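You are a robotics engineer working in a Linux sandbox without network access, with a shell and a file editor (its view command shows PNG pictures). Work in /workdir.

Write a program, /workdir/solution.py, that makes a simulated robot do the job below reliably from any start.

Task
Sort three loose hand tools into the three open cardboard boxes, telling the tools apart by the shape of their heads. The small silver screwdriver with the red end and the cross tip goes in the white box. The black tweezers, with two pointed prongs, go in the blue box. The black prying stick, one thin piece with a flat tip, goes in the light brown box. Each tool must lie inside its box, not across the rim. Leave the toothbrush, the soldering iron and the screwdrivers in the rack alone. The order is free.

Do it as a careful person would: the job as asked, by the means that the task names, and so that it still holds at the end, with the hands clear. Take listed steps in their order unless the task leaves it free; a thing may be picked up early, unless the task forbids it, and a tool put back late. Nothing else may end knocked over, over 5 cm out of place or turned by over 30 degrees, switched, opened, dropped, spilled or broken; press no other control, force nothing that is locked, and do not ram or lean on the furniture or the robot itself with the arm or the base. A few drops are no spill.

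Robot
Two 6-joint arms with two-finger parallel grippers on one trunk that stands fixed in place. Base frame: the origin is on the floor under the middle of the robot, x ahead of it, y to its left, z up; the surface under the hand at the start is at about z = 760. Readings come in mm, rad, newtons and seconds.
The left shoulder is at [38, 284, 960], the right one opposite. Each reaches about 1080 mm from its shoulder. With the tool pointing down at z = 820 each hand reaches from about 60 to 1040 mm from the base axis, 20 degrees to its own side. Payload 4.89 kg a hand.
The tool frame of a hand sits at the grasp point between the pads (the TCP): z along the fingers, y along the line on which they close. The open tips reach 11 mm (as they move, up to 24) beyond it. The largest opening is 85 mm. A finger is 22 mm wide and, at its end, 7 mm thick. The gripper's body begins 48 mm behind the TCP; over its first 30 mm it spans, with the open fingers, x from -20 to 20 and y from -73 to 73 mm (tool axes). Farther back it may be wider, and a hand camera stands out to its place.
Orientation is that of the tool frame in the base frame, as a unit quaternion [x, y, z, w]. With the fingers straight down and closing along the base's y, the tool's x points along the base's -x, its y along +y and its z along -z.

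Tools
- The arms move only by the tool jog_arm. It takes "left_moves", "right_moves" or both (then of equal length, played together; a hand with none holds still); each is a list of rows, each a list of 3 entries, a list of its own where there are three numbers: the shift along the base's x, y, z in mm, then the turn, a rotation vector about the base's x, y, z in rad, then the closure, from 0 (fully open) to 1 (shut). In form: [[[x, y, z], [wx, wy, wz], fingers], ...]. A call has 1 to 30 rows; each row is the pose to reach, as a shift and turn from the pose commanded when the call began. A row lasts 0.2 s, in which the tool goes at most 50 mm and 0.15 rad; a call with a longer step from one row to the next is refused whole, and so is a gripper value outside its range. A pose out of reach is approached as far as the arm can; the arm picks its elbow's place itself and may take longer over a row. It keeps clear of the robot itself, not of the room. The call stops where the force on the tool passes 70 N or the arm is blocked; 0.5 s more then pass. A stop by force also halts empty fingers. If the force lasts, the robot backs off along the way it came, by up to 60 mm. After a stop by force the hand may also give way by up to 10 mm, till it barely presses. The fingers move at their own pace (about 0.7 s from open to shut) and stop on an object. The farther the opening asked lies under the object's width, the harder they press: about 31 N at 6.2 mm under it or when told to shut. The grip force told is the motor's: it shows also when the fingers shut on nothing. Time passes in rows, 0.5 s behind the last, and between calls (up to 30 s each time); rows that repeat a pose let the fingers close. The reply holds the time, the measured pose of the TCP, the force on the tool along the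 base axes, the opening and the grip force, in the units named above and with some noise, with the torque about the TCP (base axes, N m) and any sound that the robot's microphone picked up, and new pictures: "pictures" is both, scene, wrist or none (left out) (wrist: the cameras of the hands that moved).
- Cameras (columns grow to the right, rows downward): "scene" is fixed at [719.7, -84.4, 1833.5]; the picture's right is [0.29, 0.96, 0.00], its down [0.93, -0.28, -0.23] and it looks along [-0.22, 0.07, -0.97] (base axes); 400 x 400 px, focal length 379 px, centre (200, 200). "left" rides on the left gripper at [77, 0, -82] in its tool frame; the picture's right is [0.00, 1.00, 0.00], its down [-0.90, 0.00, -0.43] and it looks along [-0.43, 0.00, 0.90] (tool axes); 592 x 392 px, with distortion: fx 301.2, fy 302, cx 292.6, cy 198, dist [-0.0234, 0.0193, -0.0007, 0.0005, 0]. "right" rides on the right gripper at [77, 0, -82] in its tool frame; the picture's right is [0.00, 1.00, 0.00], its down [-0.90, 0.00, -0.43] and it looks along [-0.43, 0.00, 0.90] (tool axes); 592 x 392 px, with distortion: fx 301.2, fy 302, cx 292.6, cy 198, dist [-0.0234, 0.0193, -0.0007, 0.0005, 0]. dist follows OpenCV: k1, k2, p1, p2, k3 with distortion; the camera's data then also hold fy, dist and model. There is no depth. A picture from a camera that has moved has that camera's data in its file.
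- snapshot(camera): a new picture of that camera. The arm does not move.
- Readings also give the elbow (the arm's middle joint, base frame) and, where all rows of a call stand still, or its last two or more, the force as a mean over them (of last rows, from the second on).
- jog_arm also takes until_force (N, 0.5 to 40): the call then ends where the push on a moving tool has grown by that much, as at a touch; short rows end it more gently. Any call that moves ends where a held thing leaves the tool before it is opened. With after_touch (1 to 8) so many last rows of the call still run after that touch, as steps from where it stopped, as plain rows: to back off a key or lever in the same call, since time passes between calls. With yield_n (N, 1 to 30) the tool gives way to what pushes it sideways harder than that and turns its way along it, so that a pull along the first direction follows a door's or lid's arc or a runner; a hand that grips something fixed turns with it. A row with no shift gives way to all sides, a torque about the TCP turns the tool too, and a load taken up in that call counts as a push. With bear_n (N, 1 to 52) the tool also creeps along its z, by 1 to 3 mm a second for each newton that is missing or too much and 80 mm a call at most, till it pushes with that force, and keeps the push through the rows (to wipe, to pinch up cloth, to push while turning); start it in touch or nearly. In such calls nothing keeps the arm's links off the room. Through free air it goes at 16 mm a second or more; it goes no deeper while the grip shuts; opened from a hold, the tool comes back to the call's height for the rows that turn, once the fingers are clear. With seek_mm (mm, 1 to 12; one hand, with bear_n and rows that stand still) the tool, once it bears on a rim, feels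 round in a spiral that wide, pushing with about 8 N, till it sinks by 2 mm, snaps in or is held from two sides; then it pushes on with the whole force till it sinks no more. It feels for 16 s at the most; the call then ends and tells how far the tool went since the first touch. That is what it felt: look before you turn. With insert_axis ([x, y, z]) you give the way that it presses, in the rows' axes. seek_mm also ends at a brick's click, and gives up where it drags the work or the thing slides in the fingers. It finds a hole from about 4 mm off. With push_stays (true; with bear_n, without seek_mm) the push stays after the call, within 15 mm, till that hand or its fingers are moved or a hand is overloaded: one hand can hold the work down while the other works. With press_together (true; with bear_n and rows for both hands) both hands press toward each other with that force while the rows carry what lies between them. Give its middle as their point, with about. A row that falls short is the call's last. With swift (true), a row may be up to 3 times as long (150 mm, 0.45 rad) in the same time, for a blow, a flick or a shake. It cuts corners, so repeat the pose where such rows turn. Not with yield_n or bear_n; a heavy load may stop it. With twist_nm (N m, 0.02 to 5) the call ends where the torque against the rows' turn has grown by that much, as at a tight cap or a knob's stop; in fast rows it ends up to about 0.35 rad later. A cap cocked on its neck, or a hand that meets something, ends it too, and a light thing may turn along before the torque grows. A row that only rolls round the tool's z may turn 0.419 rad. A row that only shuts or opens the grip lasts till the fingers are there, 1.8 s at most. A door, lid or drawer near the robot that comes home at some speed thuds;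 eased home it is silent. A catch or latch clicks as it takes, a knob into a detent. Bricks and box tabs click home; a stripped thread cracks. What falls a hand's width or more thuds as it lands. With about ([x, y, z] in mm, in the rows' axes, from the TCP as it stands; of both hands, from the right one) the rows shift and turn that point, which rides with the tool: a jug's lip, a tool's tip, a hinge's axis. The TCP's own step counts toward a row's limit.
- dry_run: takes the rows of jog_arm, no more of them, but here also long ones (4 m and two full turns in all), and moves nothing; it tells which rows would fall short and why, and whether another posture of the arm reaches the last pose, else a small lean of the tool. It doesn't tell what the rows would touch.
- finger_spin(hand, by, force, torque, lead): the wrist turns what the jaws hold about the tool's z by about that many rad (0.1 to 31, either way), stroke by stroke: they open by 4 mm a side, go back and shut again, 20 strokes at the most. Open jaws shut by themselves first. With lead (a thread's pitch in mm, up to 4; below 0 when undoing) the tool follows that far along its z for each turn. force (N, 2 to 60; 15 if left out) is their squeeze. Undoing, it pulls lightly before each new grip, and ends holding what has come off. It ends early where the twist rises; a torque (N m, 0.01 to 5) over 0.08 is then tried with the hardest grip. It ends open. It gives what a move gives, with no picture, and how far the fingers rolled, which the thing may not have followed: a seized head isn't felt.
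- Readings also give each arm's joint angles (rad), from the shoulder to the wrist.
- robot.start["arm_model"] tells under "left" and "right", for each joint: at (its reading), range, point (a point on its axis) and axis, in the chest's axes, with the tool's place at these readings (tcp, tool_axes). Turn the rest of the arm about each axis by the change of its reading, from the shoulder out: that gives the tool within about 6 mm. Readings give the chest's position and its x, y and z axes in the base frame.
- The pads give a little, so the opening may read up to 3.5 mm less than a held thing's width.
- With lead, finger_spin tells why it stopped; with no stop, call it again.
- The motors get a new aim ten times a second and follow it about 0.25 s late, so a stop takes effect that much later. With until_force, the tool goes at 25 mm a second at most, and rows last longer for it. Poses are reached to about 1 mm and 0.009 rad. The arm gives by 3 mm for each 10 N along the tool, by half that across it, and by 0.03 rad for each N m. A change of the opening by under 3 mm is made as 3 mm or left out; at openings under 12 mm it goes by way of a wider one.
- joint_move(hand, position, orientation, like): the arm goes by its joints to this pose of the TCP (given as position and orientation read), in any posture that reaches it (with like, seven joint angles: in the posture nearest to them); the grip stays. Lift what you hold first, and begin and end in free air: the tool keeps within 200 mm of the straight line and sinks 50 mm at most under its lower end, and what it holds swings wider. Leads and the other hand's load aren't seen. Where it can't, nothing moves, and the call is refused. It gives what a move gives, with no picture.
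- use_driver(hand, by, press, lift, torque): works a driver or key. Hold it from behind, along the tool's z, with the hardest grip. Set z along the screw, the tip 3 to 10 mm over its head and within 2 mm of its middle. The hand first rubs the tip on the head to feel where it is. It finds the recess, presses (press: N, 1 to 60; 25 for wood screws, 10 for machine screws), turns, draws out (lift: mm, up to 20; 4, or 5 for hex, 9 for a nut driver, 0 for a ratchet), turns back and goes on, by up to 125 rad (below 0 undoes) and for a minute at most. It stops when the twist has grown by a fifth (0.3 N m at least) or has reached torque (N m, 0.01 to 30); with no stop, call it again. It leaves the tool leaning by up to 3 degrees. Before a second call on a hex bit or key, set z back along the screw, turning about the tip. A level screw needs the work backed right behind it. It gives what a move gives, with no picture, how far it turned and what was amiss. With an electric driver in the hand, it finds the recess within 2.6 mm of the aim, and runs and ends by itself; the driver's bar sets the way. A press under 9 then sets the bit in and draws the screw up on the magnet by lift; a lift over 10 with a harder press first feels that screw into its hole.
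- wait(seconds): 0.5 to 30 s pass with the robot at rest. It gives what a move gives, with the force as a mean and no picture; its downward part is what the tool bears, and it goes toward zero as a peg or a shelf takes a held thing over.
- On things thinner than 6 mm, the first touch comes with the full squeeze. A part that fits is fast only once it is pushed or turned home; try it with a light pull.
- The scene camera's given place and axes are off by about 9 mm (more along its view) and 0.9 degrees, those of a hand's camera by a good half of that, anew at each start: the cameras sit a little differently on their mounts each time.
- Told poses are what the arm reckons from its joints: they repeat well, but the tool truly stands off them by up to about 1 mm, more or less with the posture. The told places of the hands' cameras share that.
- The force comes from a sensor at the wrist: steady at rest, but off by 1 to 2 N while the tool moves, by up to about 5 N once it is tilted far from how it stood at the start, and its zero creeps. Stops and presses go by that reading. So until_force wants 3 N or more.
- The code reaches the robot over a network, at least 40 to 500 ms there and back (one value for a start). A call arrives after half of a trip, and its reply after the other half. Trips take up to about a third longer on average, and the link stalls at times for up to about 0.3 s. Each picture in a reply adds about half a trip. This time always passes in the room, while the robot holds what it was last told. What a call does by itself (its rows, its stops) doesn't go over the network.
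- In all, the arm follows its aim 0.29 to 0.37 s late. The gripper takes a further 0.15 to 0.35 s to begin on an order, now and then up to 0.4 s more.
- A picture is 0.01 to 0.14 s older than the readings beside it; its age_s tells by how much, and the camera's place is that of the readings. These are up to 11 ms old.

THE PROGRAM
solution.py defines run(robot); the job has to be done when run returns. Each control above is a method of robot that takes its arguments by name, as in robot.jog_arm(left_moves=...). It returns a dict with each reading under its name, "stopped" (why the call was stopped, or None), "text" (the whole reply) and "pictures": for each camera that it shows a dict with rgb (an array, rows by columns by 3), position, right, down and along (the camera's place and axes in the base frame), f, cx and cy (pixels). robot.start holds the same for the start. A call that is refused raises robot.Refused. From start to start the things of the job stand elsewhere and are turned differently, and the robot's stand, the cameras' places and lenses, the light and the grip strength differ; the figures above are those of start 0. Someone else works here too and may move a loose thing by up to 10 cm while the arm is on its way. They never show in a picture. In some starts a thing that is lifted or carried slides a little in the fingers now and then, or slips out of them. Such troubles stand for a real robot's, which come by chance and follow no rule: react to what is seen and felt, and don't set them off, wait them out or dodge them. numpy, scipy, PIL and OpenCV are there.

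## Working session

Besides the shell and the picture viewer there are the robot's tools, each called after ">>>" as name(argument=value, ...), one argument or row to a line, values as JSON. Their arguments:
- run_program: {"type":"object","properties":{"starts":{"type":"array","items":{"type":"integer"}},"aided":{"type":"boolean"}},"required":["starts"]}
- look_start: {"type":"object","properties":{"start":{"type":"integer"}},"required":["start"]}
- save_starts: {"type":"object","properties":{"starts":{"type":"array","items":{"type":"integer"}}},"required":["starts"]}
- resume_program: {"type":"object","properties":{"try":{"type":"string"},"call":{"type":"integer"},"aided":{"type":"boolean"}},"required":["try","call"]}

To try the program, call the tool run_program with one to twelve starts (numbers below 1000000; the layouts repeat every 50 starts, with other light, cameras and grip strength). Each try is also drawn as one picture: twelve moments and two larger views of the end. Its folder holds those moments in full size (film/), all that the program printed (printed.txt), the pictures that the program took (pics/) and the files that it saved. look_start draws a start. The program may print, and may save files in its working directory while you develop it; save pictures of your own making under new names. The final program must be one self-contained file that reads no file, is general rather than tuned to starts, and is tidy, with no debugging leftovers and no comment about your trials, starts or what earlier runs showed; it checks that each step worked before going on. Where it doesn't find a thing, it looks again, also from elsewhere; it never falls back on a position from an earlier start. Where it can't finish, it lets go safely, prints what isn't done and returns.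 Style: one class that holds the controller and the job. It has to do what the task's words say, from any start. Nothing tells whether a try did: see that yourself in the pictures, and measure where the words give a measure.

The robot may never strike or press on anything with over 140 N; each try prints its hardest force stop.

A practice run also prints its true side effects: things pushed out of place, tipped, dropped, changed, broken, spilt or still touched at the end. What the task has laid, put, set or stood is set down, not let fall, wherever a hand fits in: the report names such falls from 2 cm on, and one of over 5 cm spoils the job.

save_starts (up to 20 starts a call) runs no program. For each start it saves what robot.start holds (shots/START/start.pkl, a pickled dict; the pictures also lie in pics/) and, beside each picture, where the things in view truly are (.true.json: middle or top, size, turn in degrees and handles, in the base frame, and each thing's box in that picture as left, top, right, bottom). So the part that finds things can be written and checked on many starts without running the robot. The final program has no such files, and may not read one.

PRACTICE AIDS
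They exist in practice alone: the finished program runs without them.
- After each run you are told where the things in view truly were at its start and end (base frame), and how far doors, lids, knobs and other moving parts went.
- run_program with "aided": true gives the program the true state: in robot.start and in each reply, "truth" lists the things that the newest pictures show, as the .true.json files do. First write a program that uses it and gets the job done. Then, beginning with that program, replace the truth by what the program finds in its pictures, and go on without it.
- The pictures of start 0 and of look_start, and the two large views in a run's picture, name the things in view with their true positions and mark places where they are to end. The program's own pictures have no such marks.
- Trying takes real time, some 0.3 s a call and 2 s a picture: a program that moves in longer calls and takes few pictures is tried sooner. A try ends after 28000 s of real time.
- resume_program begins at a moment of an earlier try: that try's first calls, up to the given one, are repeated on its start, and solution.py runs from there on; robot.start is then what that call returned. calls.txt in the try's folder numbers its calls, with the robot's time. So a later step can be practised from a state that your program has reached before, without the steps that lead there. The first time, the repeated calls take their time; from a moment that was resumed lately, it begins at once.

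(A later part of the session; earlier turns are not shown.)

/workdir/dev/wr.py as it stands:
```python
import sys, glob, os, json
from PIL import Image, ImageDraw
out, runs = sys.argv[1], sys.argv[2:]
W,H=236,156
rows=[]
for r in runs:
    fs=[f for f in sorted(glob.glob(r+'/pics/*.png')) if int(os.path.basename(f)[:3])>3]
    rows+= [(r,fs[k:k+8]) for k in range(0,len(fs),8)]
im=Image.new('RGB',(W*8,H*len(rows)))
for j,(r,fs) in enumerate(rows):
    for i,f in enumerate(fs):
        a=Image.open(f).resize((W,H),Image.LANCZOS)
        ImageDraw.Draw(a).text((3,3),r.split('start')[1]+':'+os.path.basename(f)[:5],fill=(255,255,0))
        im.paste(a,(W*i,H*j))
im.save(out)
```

View /workdir/dev/wr.png

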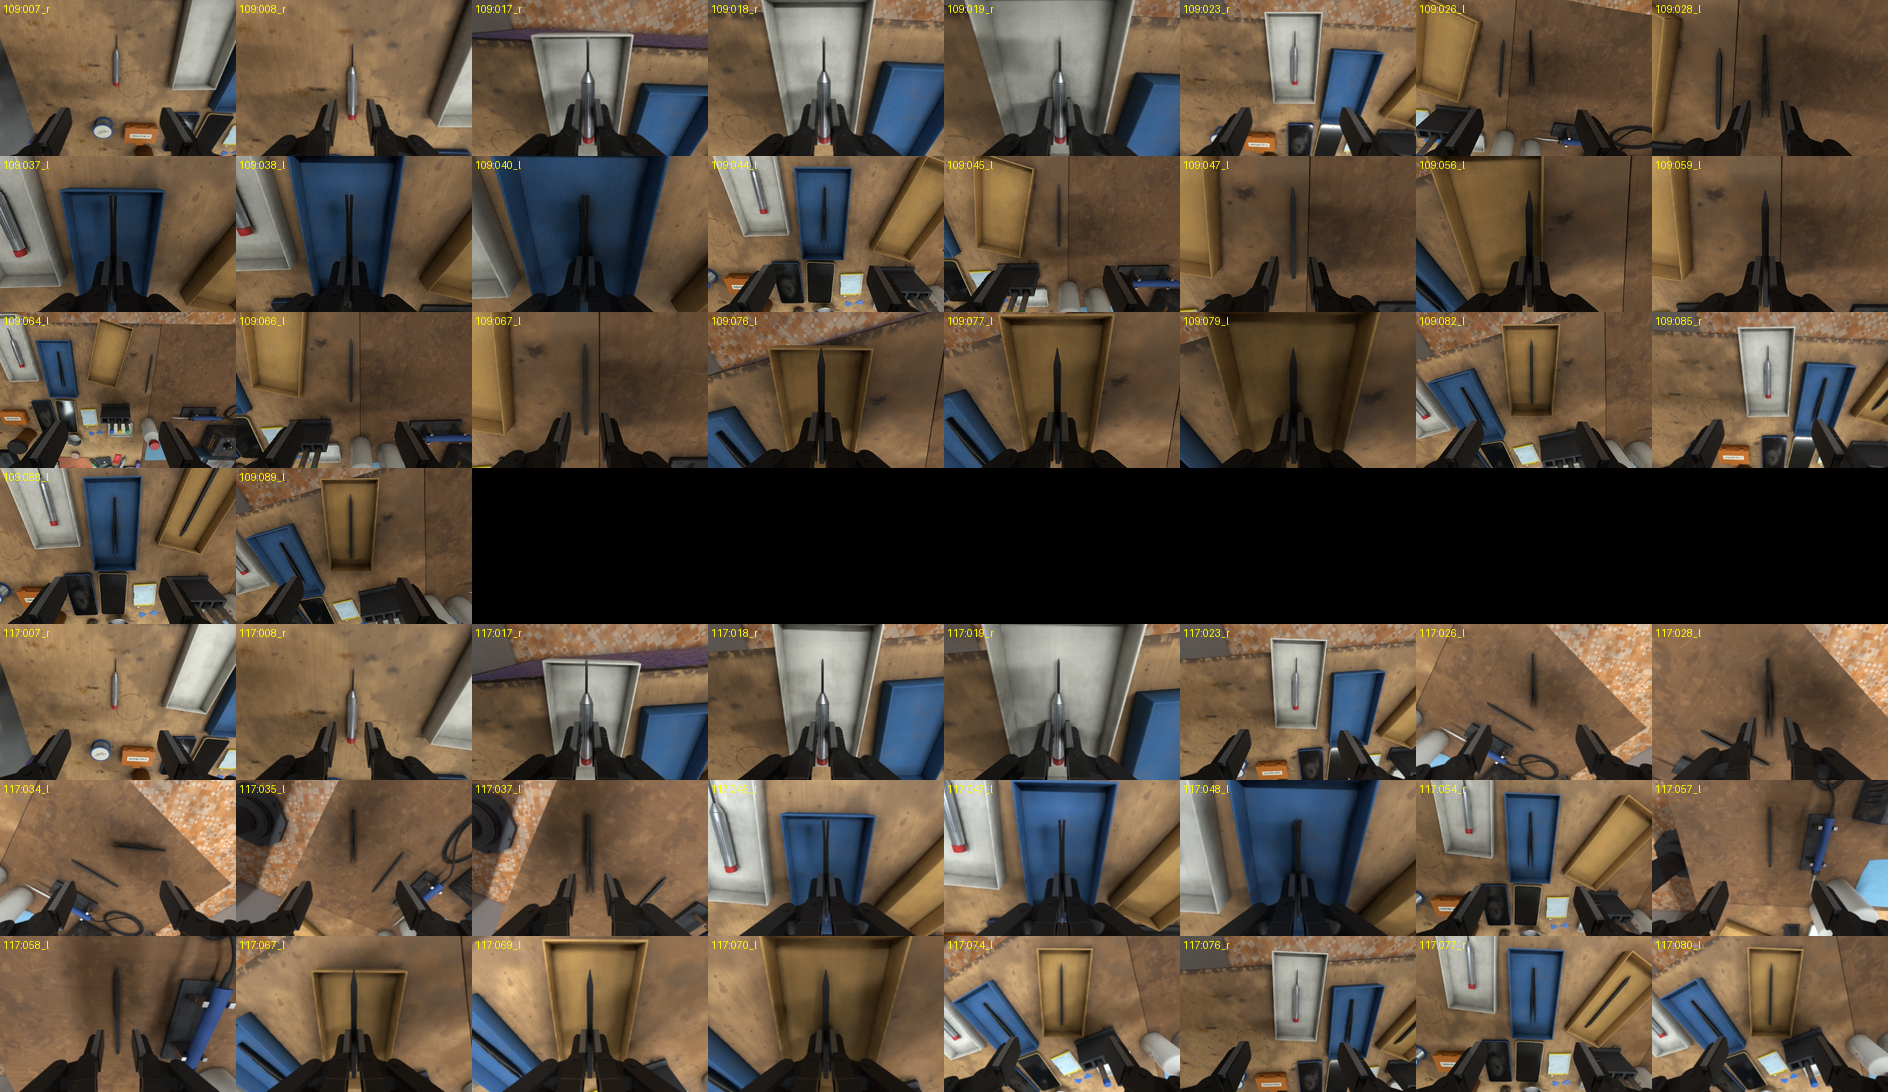

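```bash
cd /workdir && cat dev/dbg.py | head -70; grep -l -i "leaves\|left the\|slip" runs/*/trace.txt; grep -i -h -o "stopped[^|]*" runs/01[0-4]*/trace.txt | sed 's/[0-9.]\+/N/g' | cut -c1-90 | sort | uniq -c | sort -rn | head
```

```text
# ---- practice-only logging wrapper
import pickle, functools, traceback
_F=None; _LOG=[]; _T={}
_NM={'screwdriver':'cross screwdriver','tweezers':'tweezers','stick':'nylon spudger','white':'display box','blue':'back glass box','brown':'glass guard box'}
def _fmt(x):
    if isinstance(x,SimpleNamespace):
        if hasattr(x,'rgb'): return 'view'
        return '<'+' '.join(f'{k}={_fmt(v)}' for k,v in vars(x).items())+'>'
    if isinstance(x,(np.ndarray,list,tuple)): return '['+','.join(_fmt(v) for v in x)+']'
    if isinstance(x,(float,np.floating)): return f'{x:.1f}' if abs(x)>9 else f'{x:.2f}'
    return str(x)
def _p(*a): print(*a,file=_F,flush=True)
class _Rec:
    def __init__(s,r): s.r=r; s.start=r.start; s.Refused=r.Refused; s.note(r.start,'start')
    def note(s,L,tag):
        _LOG.append(dict(L,tag=tag))
        for t in L.get('truth',[]): _T[t['name']]=t
    def snapshot(s,**k): L=s.r.snapshot(**k); _p('   snapshot'); return L
    def jog_arm(s,**k):
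        L=s.r.jog_arm(**k); import sys
        f=sys._getframe(1); names=[]
        while f: names.append(f.f_code.co_name); f=f.f_back
        tag=next((n for n in names[1:] if n not in('move','move_hand','move_to_height','feel_down','w','look','<dictcomp>')),'')
        s.note(L,tag); h='left' if 'left_moves' in k else 'right'
        _p(f'  #{len(_LOG)-1}',tag,h,L['t'],L[h+'_position'],'w',L[h+'_gripper_width'],'pic' if L.get('pictures') else '',(L['stopped'] or '')[18:70],*[x for x in L['text'].split('\n') if x.startswith('heard')])
        if L['stopped'] and 'left the tool' in L['stopped']: print('slip',tag,L['t'],L[h+'_position'])
        if L.get('truth') and L.get('pictures') and tag!='survey':
            for n in list(_NM.values())[:3]:
                t=_T.get(n)
                if t and np.linalg.norm(np.subtract(t['centre'],L[h+'_position'])[:2])<110: _p('       truth',n,t['centre'],t['yaw'],t['tilt'],t['foot_top_z'])
        return L
def _wrap(n):
    f=getattr(ToolSorter,n)
    def w(self,*a,**k):
        r=f(self,*a,**k); _p(' ',n,_fmt([x for x in a if not isinstance(x,(list,SimpleNamespace))]),'->',_fmt(r))
        if n=='survey':
            for d in (self.boxes,self.tools,self.mount):
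                for kk,v in d.items(): _p('    ',kk,_fmt(v))
        if n=='sort': print('s',r,self.attempts.count(a[0]),end='; ')
        if n in('draw','locate_box','note_block'): print(n,end='; ')
        if n=='pick_from_rim': print('rim',bool(r),end='; ')
        if n=='confirm' and not r: print('unconfirmed',end='; ')
        return r
    setattr(ToolSorter,n,w)
for _n in('survey','calibrate','sort','pick','plan_grasp','see_box','held_offset','over_box','find_tools','draw','locate_box','note_block','pick_from_rim','confirm'): _wrap(_n)
def run(robot):
    global _F
    _F=open('trace.txt','w'); _LOG.clear(); _T.clear()
    try: _main(_Rec(robot))
    finally: pickle.dump(_LOG,open('log.pkl','wb'))
def _main(robot): ToolSorter(robot).run()
runs/005_start6/trace.txt
runs/009_start5/trace.txt
runs/009_start8/trace.txt
runs/010_start14/trace.txt
runs/011_start22/trace.txt
runs/012_start22/trace.txt
runs/013_start22/trace.txt
runs/015_start7/trace.txt
runs/015_start8/trace.txt
runs/016_start7/trace.txt
```

```bash
cd /workdir && for f in $(grep -l "left the" runs/*/trace.txt); do echo "== $f"; grep -n -B4 "left the" $f | grep "#" | awk '{print}' | cut -c1-110 | grep -B1 "left the" | grep -v '^--' | head -16; done 2>/dev/null | head -90
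```

```text
== runs/005_start6/trace.txt
102-  #40 set_fingers left 115.1 [714.6, 544.4, 784.9] w 6.0  
103:  #41 pick left 116.8 [714.2, 544.2, 826.9] w 0.0  left hand): the held thing left the tool; the comman
== runs/009_start5/trace.txt
635-  #297 set_fingers left 781.9 [677.0, 331.1, 785.2] w 6.4  
636:  #298 grip left 783.9 [676.6, 330.9, 826.7] w 0.0  left hand): the held thing left the tool; the comman
== runs/009_start8/trace.txt
333-  #150 grip left 361.4 [666.4, 104.2, 827.2] w 4.8  
335:  #151 carry left 362.7 [639.7, 104.4, 826.9] w 0.0  left hand): the held thing left the tool; the comman
359-  #161 grip left 386.7 [714.5, 301.9, 826.3] w 3.6  
361:  #162 carry left 388.1 [639.9, 301.4, 827.6] w 0.0  left hand): the held thing left the tool; the comman
== runs/010_start14/trace.txt
180-  #82 carry left 210.7 [613.8, 340.8, 827.6] w 6.0  
181:  #83 carry left 213.2 [542.7, 202.2, 827.0] w 0.0 pic left hand): the held thing left the tool; the comma
== runs/011_start22/trace.txt
104-  #39 set_fingers left 113.4 [679.0, 462.5, 785.8] w 6.1  
105:  #40 grip left 115.3 [678.7, 462.4, 826.4] w 0.0  left hand): the held thing left the tool; the comman
121-  #48 grip left 136.5 [678.1, 461.2, 826.8] w 4.8  
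123:  #49 carry left 137.5 [669.2, 461.4, 826.5] w 0.0  left hand): the held thing left the tool; the comman
140-  #57 set_fingers left 158.9 [676.8, 471.8, 785.8] w 6.1  
141:  #58 grip left 161.0 [676.4, 471.7, 826.5] w 0.0  left hand): the held thing left the tool; the comman
== runs/012_start22/trace.txt
74-  #34 set_fingers left 96.8 [678.1, 462.2, 785.6] w 6.1  
75:  #35 grip left 98.5 [678.5, 462.1, 827.0] w 0.0  left hand): the held thing left the tool; the comman
157-  #81 grip left 216.5 [678.4, 461.7, 826.6] w 6.1  
159:  #82 _main left 218.2 [649.5, 501.9, 826.9] w 0.0  left hand): the held thing left the tool; the comman
== runs/013_start22/trace.txt
54-  #22 set_fingers left 65.3 [679.1, 461.3, 785.7] w 6.1  
55:  #23 grip left 67.3 [679.2, 461.2, 826.8] w 0.0  left hand): the held thing left the tool; the comman
73-  #31 set_fingers left 88.6 [679.1, 470.1, 784.7] w 4.8  
74:  #32 grip left 90.8 [679.3, 470.3, 826.6] w 0.0  left hand): the held thing left the tool; the comman
92-  #41 _main left 113.8 [648.8, 502.8, 827.1] w 6.1  
93:  #42 _main left 115.7 [677.8, 462.1, 826.9] w 0.0  left hand): the held thing left the tool; the comman
110-  #51 _main left 138.7 [648.6, 502.9, 827.4] w 4.8  
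111:  #52 _main left 140.3 [678.2, 462.4, 826.9] w 0.0  left hand): the held thing left the tool; the comman
188-  #96 set_fingers left 254.9 [679.1, 462.0, 784.8] w 6.1  
189:  #97 grip left 257.0 [678.6, 461.9, 826.5] w 0.0  left hand): the held thing left the tool; the comman
247-  #130 _main left 342.1 [648.4, 502.3, 826.3] w 0.0  
248:  #131 _main left 343.0 [649.1, 500.5, 826.2] w 0.0  left hand): the held thing left the tool; the comman
268-  #141 _main left 368.9 [648.3, 502.3, 827.1] w 6.1  
269:  #142 _main left 370.5 [678.8, 462.4, 826.8] w 0.0  left hand): the held thing left the tool; the comman
492-  #273 _main left 706.4 [648.3, 502.3, 827.1] w 6.1  
493:  #274 _main left 708.3 [678.4, 462.4, 826.9] w 0.0  left hand): the held thing left the tool; the comman
== runs/015_start7/trace.txt
166-  #75 set_fingers right 219.5 [692.6, -188.0, 784.3] w 6.3  
167:  #76 grip right 221.5 [692.9, -187.3, 826.6] w 0.0  right hand): the held thing left the tool; the comma
== runs/015_start8/trace.txt
35-  #11 grip left 32.8 [590.0, 359.8, 827.0] w 6.1  
37:  #12 carry left 34.7 [614.4, 256.4, 826.7] w 0.0  left hand): the held thing left the tool; the comman
93-  #34 set_fingers left 85.7 [648.5, 93.1, 788.1] w 4.8  
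94:  #35 grip left 87.5 [648.2, 93.1, 827.0] w 0.0  left hand): the held thing left the tool; the comman
== runs/016_start7/trace.txt
611-  #295 carry left 840.3 [596.3, 375.8, 827.5] w 5.9  
612:  #296 carry left 841.9 [579.8, 295.2, 827.1] w 0.0 pic left hand): the held thing left the tool; the comm
```

>>> run_program(
  starts=[40,41,42,43,44,45,46,47,48,49],
)

```text
start 40: the program ran to its end; ended at 187 s after 68 calls; force stops 0; side effects: none; picture: runs/020_start40/film.png
truly, at the start (base frame, mm): cross screwdriver middle [674.0, -292.0, 766.0], turned 90.0 degrees; display box middle [663.0, -158.0, 772.0], turned 7.0 degrees; tweezers middle [773.0, 345.0, 763.0], turned -44.0 degrees; back glass box middle [690.0, 0.0, 772.0], turned -180.0 degrees; nylon spudger middle [635.0, 494.0, 762.0], turned -49.0 degrees; glass guard box middle [699.0, 175.0, 772.0], turned 41.0 degrees; tweezers leg middle [768.0, 343.0, 763.0], turned to -0.0 degrees (shut 0.0, open 5.0); three-wing screwdriver middle [847.0, 222.0, 822.0], turned 90.0 degrees; flat screwdriver middle [847.0, 198.0, 822.0], turned 90.0 degrees; star screwdriver middle [847.0, 174.0, 822.0], turned 90.0 degrees; bottle cap middle [910.0, 315.0, 872.0], turned 30.0 degrees; bit case lid middle [881.0, -215.0, 780.0], turned to -0.0 degrees (shut 0.0, open 110.0); bit case middle [880.0, -215.0, 769.0], turned 90.0 degrees; solder reel middle [860.0, -320.0, 774.0], turned 110.0 degrees; screwdriver rack middle [845.0, 185.0, 794.0], turned 90.0 degrees; customer phone middle [885.0, -95.0, 764.0], turned 92.0 degrees
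truly, at the end (base frame, mm): cross screwdriver middle [655.0, -155.0, 770.0], turned -81.0 degrees; display box middle [663.0, -158.0, 772.0], turned 7.0 degrees; tweezers middle [692.0, -4.0, 767.0], turned -179.0 degrees; back glass box middle [690.0, 0.0, 772.0], turned 180.0 degrees; nylon spudger middle [703.0, 175.0, 766.0], turned 40.0 degrees; glass guard box middle [699.0, 175.0, 772.0], turned 41.0 degrees; bottle cap middle [910.0, 315.0, 872.0], turned 30.0 degrees; three-wing screwdriver middle [847.0, 222.0, 822.0], turned 90.0 degrees; soldering iron middle [855.0, 483.0, 798.0], turned 90.0 degrees; bottle cap middle [940.0, 395.0, 892.0], turned 30.0 degrees; flat screwdriver middle [847.0, 198.0, 822.0], turned 90.0 degrees; solder reel middle [860.0, -320.0, 774.0], turned 110.0 degrees; star screwdriver middle [847.0, 174.0, 822.0], turned 90.0 degrees; iron rest middle [855.0, 510.0, 781.0], turned 90.0 degrees
truly, parts that move: tweezers leg turns from 0 (shut) to 5 (open) degrees: -0 at the start, -0 to 5.2 on the way, -0 at the end; bit case lid turns from 0 (shut) to 110 (open) degrees: -0 at the start, -0 to -0 on the way, -0 at the end; bottle side slides from 0 (shut) to 5 (open) mm: -0 at the start, -0 to -0 on the way, -0 at the end
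Done: the screwdriver in the white box
Done: the tweezers in the blue box
Done: the stick in the brown box

start 41: the program ran to its end; ended at 146 s after 51 calls; force stops 0; side effects: none; picture: runs/020_start41/film.png
truly, at the start (base frame, mm): cross screwdriver middle [574.0, -292.0, 766.0], turned 90.0 degrees; display box middle [564.0, -145.0, 772.0], turned -21.0 degrees; tweezers middle [462.0, 529.0, 763.0], turned 89.0 degrees; back glass box middle [553.0, 16.0, 772.0], turned 2.0 degrees; nylon spudger middle [519.0, 398.0, 762.0], turned -36.0 degrees; glass guard box middle [551.0, 193.0, 772.0], turned -6.0 degrees; bottle cap middle [840.0, 395.0, 892.0], turned 30.0 degrees; bottle cap middle [810.0, 315.0, 872.0], turned 30.0 degrees; soldering iron middle [755.0, 483.0, 798.0], turned 90.0 degrees; three-wing screwdriver middle [747.0, 222.0, 822.0], turned 90.0 degrees; distilled water bottle middle [840.0, 395.0, 827.0], turned 30.0 degrees; alcohol refill bottle middle [810.0, 315.0, 817.0], turned 30.0 degrees; flat screwdriver middle [747.0, 198.0, 822.0], turned 90.0 degrees; iron rest middle [755.0, 510.0, 781.0], turned 90.0 degrees; star screwdriver middle [747.0, 174.0, 822.0], turned 90.0 degrees; screwdriver rack middle [745.0, 185.0, 794.0], turned 90.0 degrees
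truly, at the end (base frame, mm): cross screwdriver middle [557.0, -143.0, 770.0], turned 68.0 degrees; display box middle [564.0, -145.0, 772.0], turned -21.0 degrees; tweezers middle [552.0, 16.0, 767.0], turned 2.0 degrees; back glass box middle [553.0, 16.0, 772.0], turned 2.0 degrees; nylon spudger middle [555.0, 194.0, 766.0], turned -7.0 degrees; glass guard box middle [551.0, 193.0, 772.0], turned -6.0 degrees; bottle cap middle [810.0, 315.0, 872.0], turned 30.0 degrees; three-wing screwdriver middle [747.0, 222.0, 822.0], turned 90.0 degrees; soldering iron middle [755.0, 483.0, 798.0], turned 90.0 degrees; flat screwdriver middle [747.0, 198.0, 822.0], turned 90.0 degrees; solder reel middle [760.0, -320.0, 774.0], turned 110.0 degrees; alcohol refill bottle middle [810.0, 315.0, 817.0], turned 30.0 degrees; star screwdriver middle [747.0, 174.0, 822.0], turned 90.0 degrees; distilled water bottle middle [840.0, 395.0, 827.0], turned 30.0 degrees; iron rest middle [755.0, 510.0, 781.0], turned 90.0 degrees; screwdriver rack middle [745.0, 185.0, 794.0], turned 90.0 degrees
truly, parts that move: tweezers leg turns from 0 (shut) to 5 (open) degrees: -0 at the start, -0 to 5.2 on the way, -0 at the end; bit case lid turns from 0 (shut) to 110 (open) degrees: -0 at the start, -0 to -0 on the way, -0 at the end
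Done: the screwdriver in the white box
Done: the tweezers in the blue box
Done: the stick in the brown box

start 42: the program ran to its end; ended at 151 s after 56 calls; force stops 0; side effects: none; picture: runs/020_start42/film.png
truly, at the start (base frame, mm): cross screwdriver middle [574.0, -342.0, 766.0], turned 90.0 degrees; display box middle [532.0, -218.0, 772.0], turned -11.0 degrees; tweezers middle [621.0, 421.0, 763.0], turned -30.0 degrees; back glass box middle [538.0, -53.0, 772.0], turned 174.0 degrees; nylon spudger middle [496.0, 359.0, 762.0], turned 61.0 degrees; glass guard box middle [551.0, 117.0, 772.0], turned -41.0 degrees; bottle cap middle [840.0, 345.0, 892.0], turned 30.0 degrees; bottle cap middle [810.0, 265.0, 872.0], turned 30.0 degrees; soldering iron middle [755.0, 433.0, 798.0], turned 90.0 degrees; tweezers leg middle [617.0, 419.0, 763.0], turned to -0.0 degrees (shut 0.0, open 5.0); distilled water bottle middle [840.0, 345.0, 827.0], turned 30.0 degrees; three-wing screwdriver middle [747.0, 172.0, 822.0], turned 90.0 degrees; alcohol refill bottle middle [810.0, 265.0, 817.0], turned 30.0 degrees; iron rest middle [755.0, 460.0, 781.0], turned 90.0 degrees; flat screwdriver middle [747.0, 148.0, 822.0], turned 90.0 degrees; star screwdriver middle [747.0, 124.0, 822.0], turned 90.0 degrees
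truly, at the end (base frame, mm): cross screwdriver middle [525.0, -212.0, 770.0], turned -95.0 degrees; display box middle [532.0, -218.0, 772.0], turned -11.0 degrees; tweezers middle [540.0, -50.0, 767.0], turned -6.0 degrees; back glass box middle [538.0, -53.0, 772.0], turned 174.0 degrees; nylon spudger middle [552.0, 115.0, 766.0], turned -41.0 degrees; glass guard box middle [551.0, 117.0, 772.0], turned -41.0 degrees; bottle cap middle [840.0, 345.0, 892.0], turned 30.0 degrees; soldering iron middle [755.0, 433.0, 798.0], turned 90.0 degrees; bottle cap middle [810.0, 265.0, 872.0], turned 30.0 degrees; solder reel middle [760.0, -370.0, 774.0], turned 110.0 degrees; iron rest middle [755.0, 460.0, 781.0], turned 90.0 degrees; three-wing screwdriver middle [747.0, 172.0, 822.0], turned 90.0 degrees; distilled water bottle middle [840.0, 345.0, 827.0], turned 30.0 degrees; alcohol refill bottle middle [810.0, 265.0, 817.0], turned 30.0 degrees; flat screwdriver middle [747.0, 148.0, 822.0], turned 90.0 degrees; bit case lid middle [781.0, -265.0, 780.0], turned to -0.0 degrees (shut 0.0, open 110.0)
truly, parts that move: tweezers leg turns from 0 (shut) to 5 (open) degrees: -0 at the start, -0 to 5.1 on the way, -0 at the end; bit case lid turns from 0 (shut) to 110 (open) degrees: -0 at the start, -0 to -0 on the way, -0 at the end; soldering dial turns from 0 (shut) to 180 (open) degrees: 0 at the start, 0 to 0 on the way, 0 at the end
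Done: the screwdriver in the white box
Done: the tweezers in the blue box
Done: the stick in the brown box

start 43: the program ran to its end; ended at 173 s after 56 calls; force stops 0; side effects: none; picture: runs/020_start43/film.png
truly, at the start (base frame, mm): cross screwdriver middle [624.0, -342.0, 766.0], turned 90.0 degrees; display box middle [612.0, -231.0, 772.0], turned 15.0 degrees; tweezers middle [564.0, 453.0, 763.0], turned 143.0 degrees; back glass box middle [622.0, -31.0, 772.0], turned 13.0 degrees; nylon spudger middle [586.0, 323.0, 762.0], turned 41.0 degrees; glass guard box middle [637.0, 158.0, 772.0], turned 161.0 degrees; three-wing screwdriver middle [797.0, 172.0, 822.0], turned 90.0 degrees; flat screwdriver middle [797.0, 148.0, 822.0], turned 90.0 degrees; star screwdriver middle [797.0, 124.0, 822.0], turned 90.0 degrees; screwdriver rack middle [795.0, 135.0, 794.0], turned 90.0 degrees; tweezers leg middle [569.0, 455.0, 763.0], turned to -0.0 degrees (shut 0.0, open 5.0); bit case lid middle [831.0, -265.0, 780.0], turned to -0.0 degrees (shut 0.0, open 110.0); solder reel middle [810.0, -370.0, 774.0], turned 110.0 degrees; bottle cap middle [860.0, 265.0, 872.0], turned 30.0 degrees; bit case middle [830.0, -265.0, 769.0], turned 90.0 degrees; jar lid middle [925.0, -240.0, 832.0], turned 100.0 degrees
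truly, at the end (base frame, mm): cross screwdriver middle [604.0, -231.0, 770.0], turned 102.0 degrees; display box middle [612.0, -231.0, 772.0], turned 15.0 degrees; tweezers middle [625.0, -29.0, 767.0], turned -168.0 degrees; back glass box middle [622.0, -30.0, 772.0], turned 13.0 degrees; nylon spudger middle [638.0, 156.0, 766.0], turned -19.0 degrees; glass guard box middle [637.0, 158.0, 772.0], turned 161.0 degrees; soldering iron middle [805.0, 433.0, 798.0], turned 90.0 degrees; bottle cap middle [890.0, 345.0, 892.0], turned 30.0 degrees; bottle cap middle [860.0, 265.0, 872.0], turned 30.0 degrees; solder reel middle [810.0, -370.0, 774.0], turned 110.0 degrees; iron rest middle [805.0, 460.0, 781.0], turned 90.0 degrees; three-wing screwdriver middle [797.0, 172.0, 822.0], turned 90.0 degrees; flat screwdriver middle [797.0, 148.0, 822.0], turned 90.0 degrees; distilled water bottle middle [890.0, 345.0, 827.0], turned 30.0 degrees; bit case lid middle [831.0, -265.0, 780.0], turned to -0.0 degrees (shut 0.0, open 110.0); alcohol refill bottle middle [860.0, 265.0, 817.0], turned 30.0 degrees
truly, parts that move: tweezers leg turns from 0 (shut) to 5 (open) degrees: -0 at the start, -0 to 5.1 on the way, -0 at the end; bit case lid turns from 0 (shut) to 110 (open) degrees: -0 at the start, -0 to -0 on the way, -0 at the end; soldering dial turns from 0 (shut) to 180 (open) degrees: 0 at the start, 0 to 0 on the way, 0 at the end
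Done: the screwdriver in the white box
Done: the tweezers in the blue box
Done: the stick in the brown box

start 44: the program ran to its end; ended at 146 s after 52 calls; force stops 0; side effects: none; picture: runs/020_start44/film.png
truly, at the start (base frame, mm): cross screwdriver middle [674.0, -342.0, 766.0], turned 90.0 degrees; display box middle [678.0, -214.0, 772.0], turned 156.0 degrees; tweezers middle [785.0, 276.0, 763.0], turned -165.0 degrees; back glass box middle [661.0, -46.0, 772.0], turned 167.0 degrees; nylon spudger middle [616.0, 472.0, 762.0], turned -112.0 degrees; glass guard box middle [668.0, 122.0, 772.0], turned 163.0 degrees; three-wing screwdriver middle [847.0, 172.0, 822.0], turned 90.0 degrees; flat screwdriver middle [847.0, 148.0, 822.0], turned 90.0 degrees; tweezers leg middle [786.0, 281.0, 763.0], turned to -0.0 degrees (shut 0.0, open 5.0); star screwdriver middle [847.0, 124.0, 822.0], turned 90.0 degrees; bottle cap middle [910.0, 265.0, 872.0], turned 30.0 degrees; screwdriver rack middle [845.0, 135.0, 794.0], turned 90.0 degrees; bottle cap middle [940.0, 345.0, 892.0], turned 30.0 degrees; alcohol refill bottle middle [910.0, 265.0, 817.0], turned 30.0 degrees; distilled water bottle middle [940.0, 345.0, 827.0], turned 30.0 degrees; soldering iron middle [855.0, 433.0, 798.0], turned 90.0 degrees
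truly, at the end (base frame, mm): cross screwdriver middle [673.0, -205.0, 770.0], turned 63.0 degrees; display box middle [678.0, -214.0, 772.0], turned 156.0 degrees; tweezers middle [667.0, -47.0, 767.0], turned 166.0 degrees; back glass box middle [661.0, -48.0, 772.0], turned 167.0 degrees; nylon spudger middle [672.0, 122.0, 766.0], turned 162.0 degrees; glass guard box middle [668.0, 122.0, 772.0], turned 163.0 degrees; soldering iron middle [855.0, 433.0, 798.0], turned 90.0 degrees; bottle cap middle [940.0, 345.0, 892.0], turned 30.0 degrees; bottle cap middle [910.0, 265.0, 872.0], turned 30.0 degrees; solder reel middle [860.0, -370.0, 774.0], turned 110.0 degrees; iron rest middle [855.0, 460.0, 781.0], turned 90.0 degrees; three-wing screwdriver middle [847.0, 172.0, 822.0], turned 90.0 degrees
truly, parts that move: tweezers leg turns from 0 (shut) to 5 (open) degrees: -0 at the start, -0 to 5.2 on the way, -0 at the end; bit case lid turns from 0 (shut) to 110 (open) degrees: -0 at the start, -0 to -0 on the way, -0 at the end; bottle side slides from 0 (shut) to 5 (open) mm: -0 at the start, -0 to -0 on the way, -0 at the end; soldering dial turns from 0 (shut) to 180 (open) degrees: 0 at the start, 0 to 0 on the way, 0 at the end; soldering station button slides from 0 (shut) to 2 (open) mm: -0 at the start, -0 to -0 on the way, -0 at the end
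Done: the screwdriver in the white box
Done: the tweezers in the blue box
Done: the stick in the brown box

start 45: the program ran to its end; ended at 147 s after 56 calls; force stops 0; side effects: none; picture: runs/020_start45/film.png
truly, at the start (base frame, mm): cross screwdriver middle [624.0, -342.0, 766.0], turned 90.0 degrees; display box middle [625.0, -209.0, 772.0], turned -33.0 degrees; tweezers middle [682.0, 311.0, 763.0], turned 174.0 degrees; back glass box middle [640.0, -50.0, 772.0], turned -180.0 degrees; nylon spudger middle [528.0, 435.0, 762.0], turned 98.0 degrees; glass guard box middle [593.0, 105.0, 772.0], turned -19.0 degrees; bottle cap middle [860.0, 265.0, 872.0], turned 30.0 degrees; bottle cap middle [890.0, 345.0, 892.0], turned 30.0 degrees; three-wing screwdriver middle [797.0, 172.0, 822.0], turned 90.0 degrees; flat screwdriver middle [797.0, 148.0, 822.0], turned 90.0 degrees; star screwdriver middle [797.0, 124.0, 822.0], turned 90.0 degrees; tweezers leg middle [685.0, 316.0, 763.0], turned to -0.0 degrees (shut 0.0, open 5.0); alcohol refill bottle middle [860.0, 265.0, 817.0], turned 30.0 degrees; distilled water bottle middle [890.0, 345.0, 827.0], turned 30.0 degrees; screwdriver rack middle [795.0, 135.0, 794.0], turned 90.0 degrees; soldering iron middle [805.0, 433.0, 798.0], turned 90.0 degrees
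truly, at the end (base frame, mm): cross screwdriver middle [621.0, -206.0, 770.0], turned 55.0 degrees; display box middle [625.0, -209.0, 772.0], turned -33.0 degrees; tweezers middle [640.0, -52.0, 767.0], turned 179.0 degrees; back glass box middle [640.0, -51.0, 772.0], turned -180.0 degrees; nylon spudger middle [597.0, 103.0, 766.0], turned 161.0 degrees; glass guard box middle [593.0, 105.0, 772.0], turned -19.0 degrees; soldering iron middle [805.0, 433.0, 798.0], turned 90.0 degrees; bottle cap middle [890.0, 345.0, 892.0], turned 30.0 degrees; bottle cap middle [860.0, 265.0, 872.0], turned 30.0 degrees; solder reel middle [810.0, -370.0, 774.0], turned 110.0 degrees; iron rest middle [805.0, 460.0, 781.0], turned 90.0 degrees; three-wing screwdriver middle [797.0, 172.0, 822.0], turned 90.0 degrees; flat screwdriver middle [797.0, 148.0, 822.0], turned 90.0 degrees; distilled water bottle middle [890.0, 345.0, 827.0], turned 30.0 degrees; bit case lid middle [832.0, -265.0, 780.0], turned to -0.0 degrees (shut 0.0, open 110.0); alcohol refill bottle middle [860.0, 265.0, 817.0], turned 30.0 degrees
truly, parts that move: tweezers leg turns from 0 (shut) to 5 (open) degrees: -0 at the start, -0 to 5.1 on the way, -0 at the end; bit case lid turns from 0 (shut) to 110 (open) degrees: -0 at the start, -0 to -0 on the way, -0 at the end; soldering dial turns from 0 (shut) to 180 (open) degrees: 0 at the start, 0 to 0 on the way, 0 at the end
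Done: the screwdriver in the white box
Done: the tweezers in the blue box
Done: the stick in the brown box

start 46: the program ran to its end; ended at 163 s after 62 calls; force stops 0; side effects: none; picture: runs/020_start46/film.png
truly, at the start (base frame, mm): cross screwdriver middle [674.0, -342.0, 766.0], turned 90.0 degrees; display box middle [682.0, -211.0, 772.0], turned -11.0 degrees; tweezers middle [782.0, 229.0, 763.0], turned -172.0 degrees; back glass box middle [653.0, -59.0, 772.0], turned 168.0 degrees; nylon spudger middle [676.0, 468.0, 762.0], turned 118.0 degrees; glass guard box middle [643.0, 111.0, 772.0], turned 20.0 degrees; tweezers leg middle [784.0, 234.0, 763.0], turned to -0.0 degrees (shut 0.0, open 5.0); bit case lid middle [881.0, -265.0, 780.0], turned to -0.0 degrees (shut 0.0, open 110.0); three-wing screwdriver middle [847.0, 172.0, 822.0], turned 90.0 degrees; bit case middle [880.0, -265.0, 769.0], turned 90.0 degrees; flat screwdriver middle [847.0, 148.0, 822.0], turned 90.0 degrees; solder reel middle [860.0, -370.0, 774.0], turned 110.0 degrees; customer phone middle [885.0, -145.0, 764.0], turned 92.0 degrees; bottle cap middle [910.0, 265.0, 872.0], turned 30.0 degrees; star screwdriver middle [847.0, 124.0, 822.0], turned 90.0 degrees; customer phone middle [882.0, -58.0, 764.0], turned 88.0 degrees
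truly, at the end (base frame, mm): cross screwdriver middle [677.0, -207.0, 770.0], turned 76.0 degrees; display box middle [682.0, -211.0, 772.0], turned -11.0 degrees; tweezers middle [655.0, -60.0, 767.0], turned 167.0 degrees; back glass box middle [653.0, -58.0, 772.0], turned 168.0 degrees; nylon spudger middle [642.0, 114.0, 766.0], turned -160.0 degrees; glass guard box middle [643.0, 112.0, 772.0], turned 20.0 degrees; soldering iron middle [855.0, 433.0, 798.0], turned 90.0 degrees; bottle cap middle [940.0, 345.0, 892.0], turned 30.0 degrees; bottle cap middle [910.0, 265.0, 872.0], turned 30.0 degrees; solder reel middle [860.0, -370.0, 774.0], turned 110.0 degrees; iron rest middle [855.0, 460.0, 781.0], turned 90.0 degrees; three-wing screwdriver middle [847.0, 172.0, 822.0], turned 90.0 degrees
truly, parts that move: tweezers leg turns from 0 (shut) to 5 (open) degrees: -0 at the start, -0 to 5.2 on the way, -0 at the end; bit case lid turns from 0 (shut) to 110 (open) degrees: -0 at the start, -0 to -0 on the way, -0 at the end; bottle side slides from 0 (shut) to 5 (open) mm: -0 at the start, -0 to -0 on the way, -0 at the end; soldering dial turns from 0 (shut) to 180 (open) degrees: 0 at the start, 0 to 0 on the way, 0 at the end
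Done: the screwdriver in the white box
Done: the tweezers in the blue box
Done: the stick in the brown box

start 47: the program ran to its end; ended at 141 s after 52 calls; force stops 0; side effects: none; picture: runs/020_start47/film.png
truly, at the start (base frame, mm): cross screwdriver middle [624.0, -392.0, 766.0], turned 90.0 degrees; display box middle [554.0, -266.0, 772.0], turned -95.0 degrees; tweezers middle [745.0, 280.0, 763.0], turned 158.0 degrees; back glass box middle [609.0, -69.0, 772.0], turned 1.0 degrees; nylon spudger middle [559.0, 468.0, 762.0], turned 67.0 degrees; glass guard box middle [640.0, 50.0, 772.0], turned -180.0 degrees; three-wing screwdriver middle [797.0, 122.0, 822.0], turned 90.0 degrees; flat screwdriver middle [797.0, 98.0, 822.0], turned 90.0 degrees; bit case lid middle [831.0, -315.0, 780.0], turned to -0.0 degrees (shut 0.0, open 110.0); star screwdriver middle [797.0, 74.0, 822.0], turned 90.0 degrees; customer phone middle [835.0, -195.0, 764.0], turned 92.0 degrees; bit case middle [830.0, -315.0, 769.0], turned 90.0 degrees; bottle cap middle [860.0, 215.0, 872.0], turned 30.0 degrees; solder reel middle [810.0, -420.0, 774.0], turned 110.0 degrees; customer phone middle [832.0, -108.0, 764.0], turned 88.0 degrees; screwdriver rack middle [795.0, 85.0, 794.0], turned 90.0 degrees
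truly, at the end (base frame, mm): cross screwdriver middle [554.0, -273.0, 770.0], turned 174.0 degrees; display box middle [554.0, -266.0, 772.0], turned -95.0 degrees; tweezers middle [611.0, -71.0, 767.0], turned -179.0 degrees; back glass box middle [609.0, -71.0, 772.0], turned 1.0 degrees; nylon spudger middle [641.0, 50.0, 766.0], turned 0.0 degrees; glass guard box middle [640.0, 50.0, 772.0], turned -180.0 degrees; soldering iron middle [805.0, 383.0, 798.0], turned 90.0 degrees; bottle cap middle [890.0, 295.0, 892.0], turned 30.0 degrees; solder reel middle [810.0, -420.0, 774.0], turned 110.0 degrees; iron rest middle [805.0, 410.0, 781.0], turned 90.0 degrees; bottle cap middle [860.0, 215.0, 872.0], turned 30.0 degrees; bit case lid middle [831.0, -315.0, 780.0], turned to -0.0 degrees (shut 0.0, open 110.0); bit case middle [830.0, -315.0, 769.0], turned 90.0 degrees; distilled water bottle middle [890.0, 295.0, 827.0], turned 30.0 degrees; three-wing screwdriver middle [797.0, 122.0, 822.0], turned 90.0 degrees; soldering iron cord middle [804.0, 592.0, 764.0]
truly, parts that move: bit case lid turns from 0 (shut) to 110 (open) degrees: -0 at the start, -0 to -0 on the way, -0 at the end; tweezers leg turns from 0 (shut) to 5 (open) degrees: -0 at the start, -0 to 5.1 on the way, -0 at the end; soldering dial turns from 0 (shut) to 180 (open) degrees: 0 at the start, 0 to 0 on the way, 0 at the end
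Done: the screwdriver in the white box
Done: the tweezers in the blue box
Done: the stick in the brown box

start 48: the program ran to its end; ended at 201 s after 66 calls; force stops 0; side effects: none; picture: runs/020_start48/film.png
truly, at the start (base frame, mm): cross screwdriver middle [624.0, -292.0, 766.0], turned 90.0 degrees; display box middle [604.0, -156.0, 772.0], turned 146.0 degrees; tweezers middle [744.0, 335.0, 763.0], turned -4.0 degrees; back glass box middle [640.0, 0.0, 772.0], turned -180.0 degrees; nylon spudger middle [651.0, 571.0, 762.0], turned 21.0 degrees; glass guard box middle [591.0, 197.0, 772.0], turned 27.0 degrees; bottle cap middle [860.0, 315.0, 872.0], turned 30.0 degrees; three-wing screwdriver middle [797.0, 222.0, 822.0], turned 90.0 degrees; bottle cap middle [890.0, 395.0, 892.0], turned 30.0 degrees; flat screwdriver middle [797.0, 198.0, 822.0], turned 90.0 degrees; tweezers leg middle [741.0, 330.0, 763.0], turned to -0.0 degrees (shut 0.0, open 5.0); star screwdriver middle [797.0, 174.0, 822.0], turned 90.0 degrees; alcohol refill bottle middle [860.0, 315.0, 817.0], turned 30.0 degrees; screwdriver rack middle [795.0, 185.0, 794.0], turned 90.0 degrees; distilled water bottle middle [890.0, 395.0, 827.0], turned 30.0 degrees; soldering iron middle [805.0, 483.0, 798.0], turned 90.0 degrees
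truly, at the end (base frame, mm): cross screwdriver middle [601.0, -149.0, 770.0], turned 54.0 degrees; display box middle [604.0, -156.0, 772.0], turned 146.0 degrees; tweezers middle [645.0, 4.0, 767.0], turned -2.0 degrees; back glass box middle [640.0, 0.0, 772.0], turned 180.0 degrees; nylon spudger middle [599.0, 199.0, 766.0], turned 28.0 degrees; glass guard box middle [591.0, 197.0, 772.0], turned 27.0 degrees; bottle cap middle [860.0, 315.0, 872.0], turned 30.0 degrees; bottle cap middle [890.0, 395.0, 892.0], turned 30.0 degrees; three-wing screwdriver middle [797.0, 222.0, 822.0], turned 90.0 degrees; soldering iron middle [805.0, 483.0, 798.0], turned 90.0 degrees; flat screwdriver middle [797.0, 198.0, 822.0], turned 90.0 degrees; solder reel middle [810.0, -320.0, 774.0], turned 110.0 degrees; star screwdriver middle [797.0, 174.0, 822.0], turned 90.0 degrees; iron rest middle [805.0, 510.0, 781.0], turned 90.0 degrees; alcohol refill bottle middle [860.0, 315.0, 817.0], turned 30.0 degrees; distilled water bottle middle [890.0, 395.0, 827.0], turned 30.0 degrees
truly, parts that move: tweezers leg turns from 0 (shut) to 5 (open) degrees: -0 at the start, -0 to 5.1 on the way, -0 at the end; bit case lid turns from 0 (shut) to 110 (open) degrees: -0 at the start, -0 to -0 on the way, -0 at the end; soldering dial turns from 0 (shut) to 180 (open) degrees: 0 at the start, 0 to 0 on the way, 0 at the end
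Done: the screwdriver in the white box
Done: the tweezers in the blue box
Done: the stick in the brown box

start 49: the program ran to its end; ended at 141 s after 52 calls; force stops 0; side effects: none; picture: runs/020_start49/film.png
truly, at the start (base frame, mm): cross screwdriver middle [624.0, -392.0, 766.0], turned 90.0 degrees; display box middle [665.0, -258.0, 772.0], turned 94.0 degrees; tweezers middle [671.0, 416.0, 763.0], turned 125.0 degrees; back glass box middle [640.0, -100.0, 772.0], turned -180.0 degrees; nylon spudger middle [580.0, 382.0, 762.0], turned 101.0 degrees; glass guard box middle [567.0, 129.0, 772.0], turned -119.0 degrees; bit case lid middle [831.0, -315.0, 780.0], turned to -0.0 degrees (shut 0.0, open 110.0); bit case middle [830.0, -315.0, 769.0], turned 90.0 degrees; jar lid middle [925.0, -290.0, 832.0], turned 100.0 degrees; customer phone middle [835.0, -195.0, 764.0], turned 92.0 degrees; solder reel middle [810.0, -420.0, 774.0], turned 110.0 degrees; waste solvent jar middle [925.0, -290.0, 797.0], turned 100.0 degrees; spout cap middle [955.0, -180.0, 867.0], turned 90.0 degrees; customer phone middle [832.0, -108.0, 764.0], turned 88.0 degrees; alcohol squeeze bottle middle [955.0, -180.0, 802.0], turned 90.0 degrees; bottle side middle [955.0, -166.0, 797.0], slid to -0.0 (shut 0.0, open 5.0)
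truly, at the end (base frame, mm): cross screwdriver middle [666.0, -248.0, 770.0], turned 1.0 degrees; display box middle [665.0, -258.0, 772.0], turned 93.0 degrees; tweezers middle [640.0, -102.0, 767.0], turned 179.0 degrees; back glass box middle [640.0, -100.0, 772.0], turned 180.0 degrees; nylon spudger middle [571.0, 133.0, 766.0], turned -119.0 degrees; glass guard box middle [567.0, 129.0, 772.0], turned -119.0 degrees; soldering iron middle [805.0, 383.0, 798.0], turned 90.0 degrees; bottle cap middle [890.0, 295.0, 892.0], turned 30.0 degrees; solder reel middle [810.0, -420.0, 774.0], turned 110.0 degrees; iron rest middle [805.0, 410.0, 781.0], turned 90.0 degrees; bottle cap middle [860.0, 215.0, 872.0], turned 30.0 degrees; bit case lid middle [831.0, -315.0, 780.0], turned to -0.0 degrees (shut 0.0, open 110.0); bit case middle [830.0, -315.0, 769.0], turned 90.0 degrees; distilled water bottle middle [890.0, 295.0, 827.0], turned 30.0 degrees; three-wing screwdriver middle [797.0, 122.0, 822.0], turned 90.0 degrees; soldering iron cord middle [804.0, 592.0, 764.0]
truly, parts that move: bit case lid turns from 0 (shut) to 110 (open) degrees: -0 at the start, -0 to -0 on the way, -0 at the end; bottle side slides from 0 (shut) to 5 (open) mm: -0 at the start, -0 to -0 on the way, -0 at the end; tweezers leg turns from 0 (shut) to 5 (open) degrees: -0 at the start, -0 to 5.2 on the way, -0 at the end; soldering dial turns from 0 (shut) to 180 (open) degrees: 0 at the start, 0 to 0 on the way, 0 at the end
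Done: the screwdriver in the white box
Done: the tweezers in the blue box
Done: the stick in the brown box
```

```bash
cd /workdir && python3 - <<'E'
import glob, os
from PIL import Image, ImageDraw
W,H=378,250
im=Image.new('RGB',(W*5,H*4))
for i,r in enumerate(sorted(glob.glob('runs/020_start4?'))):
    fs=sorted(glob.glob(r+'/pics/*.png'))
    right=[f for f in fs if 'right' in f][-1]; left=[f for f in fs if 'left' in f][-1]
    for j,f in enumerate((right,left)):
        a=Image.open(f).resize((W,H),Image.LANCZOS)
        ImageDraw.Draw(a).text((3,3),r[-2:]+':'+os.path.basename(f),fill=(255,255,0))
        im.paste(a,(W*(i%5),H*(2*(i//5)+j)))
im.save('dev/ends.png')
E
python3 dev/wr.py dev/wr.png runs/020_start40 runs/020_start46 runs/020_start48
python3 dev/wr.py dev/wr2.png runs/020_start42 runs/020_start43 runs/020_start45
cmp solution.py runs/020_start49/solution.py && echo same
```

```text
same
```

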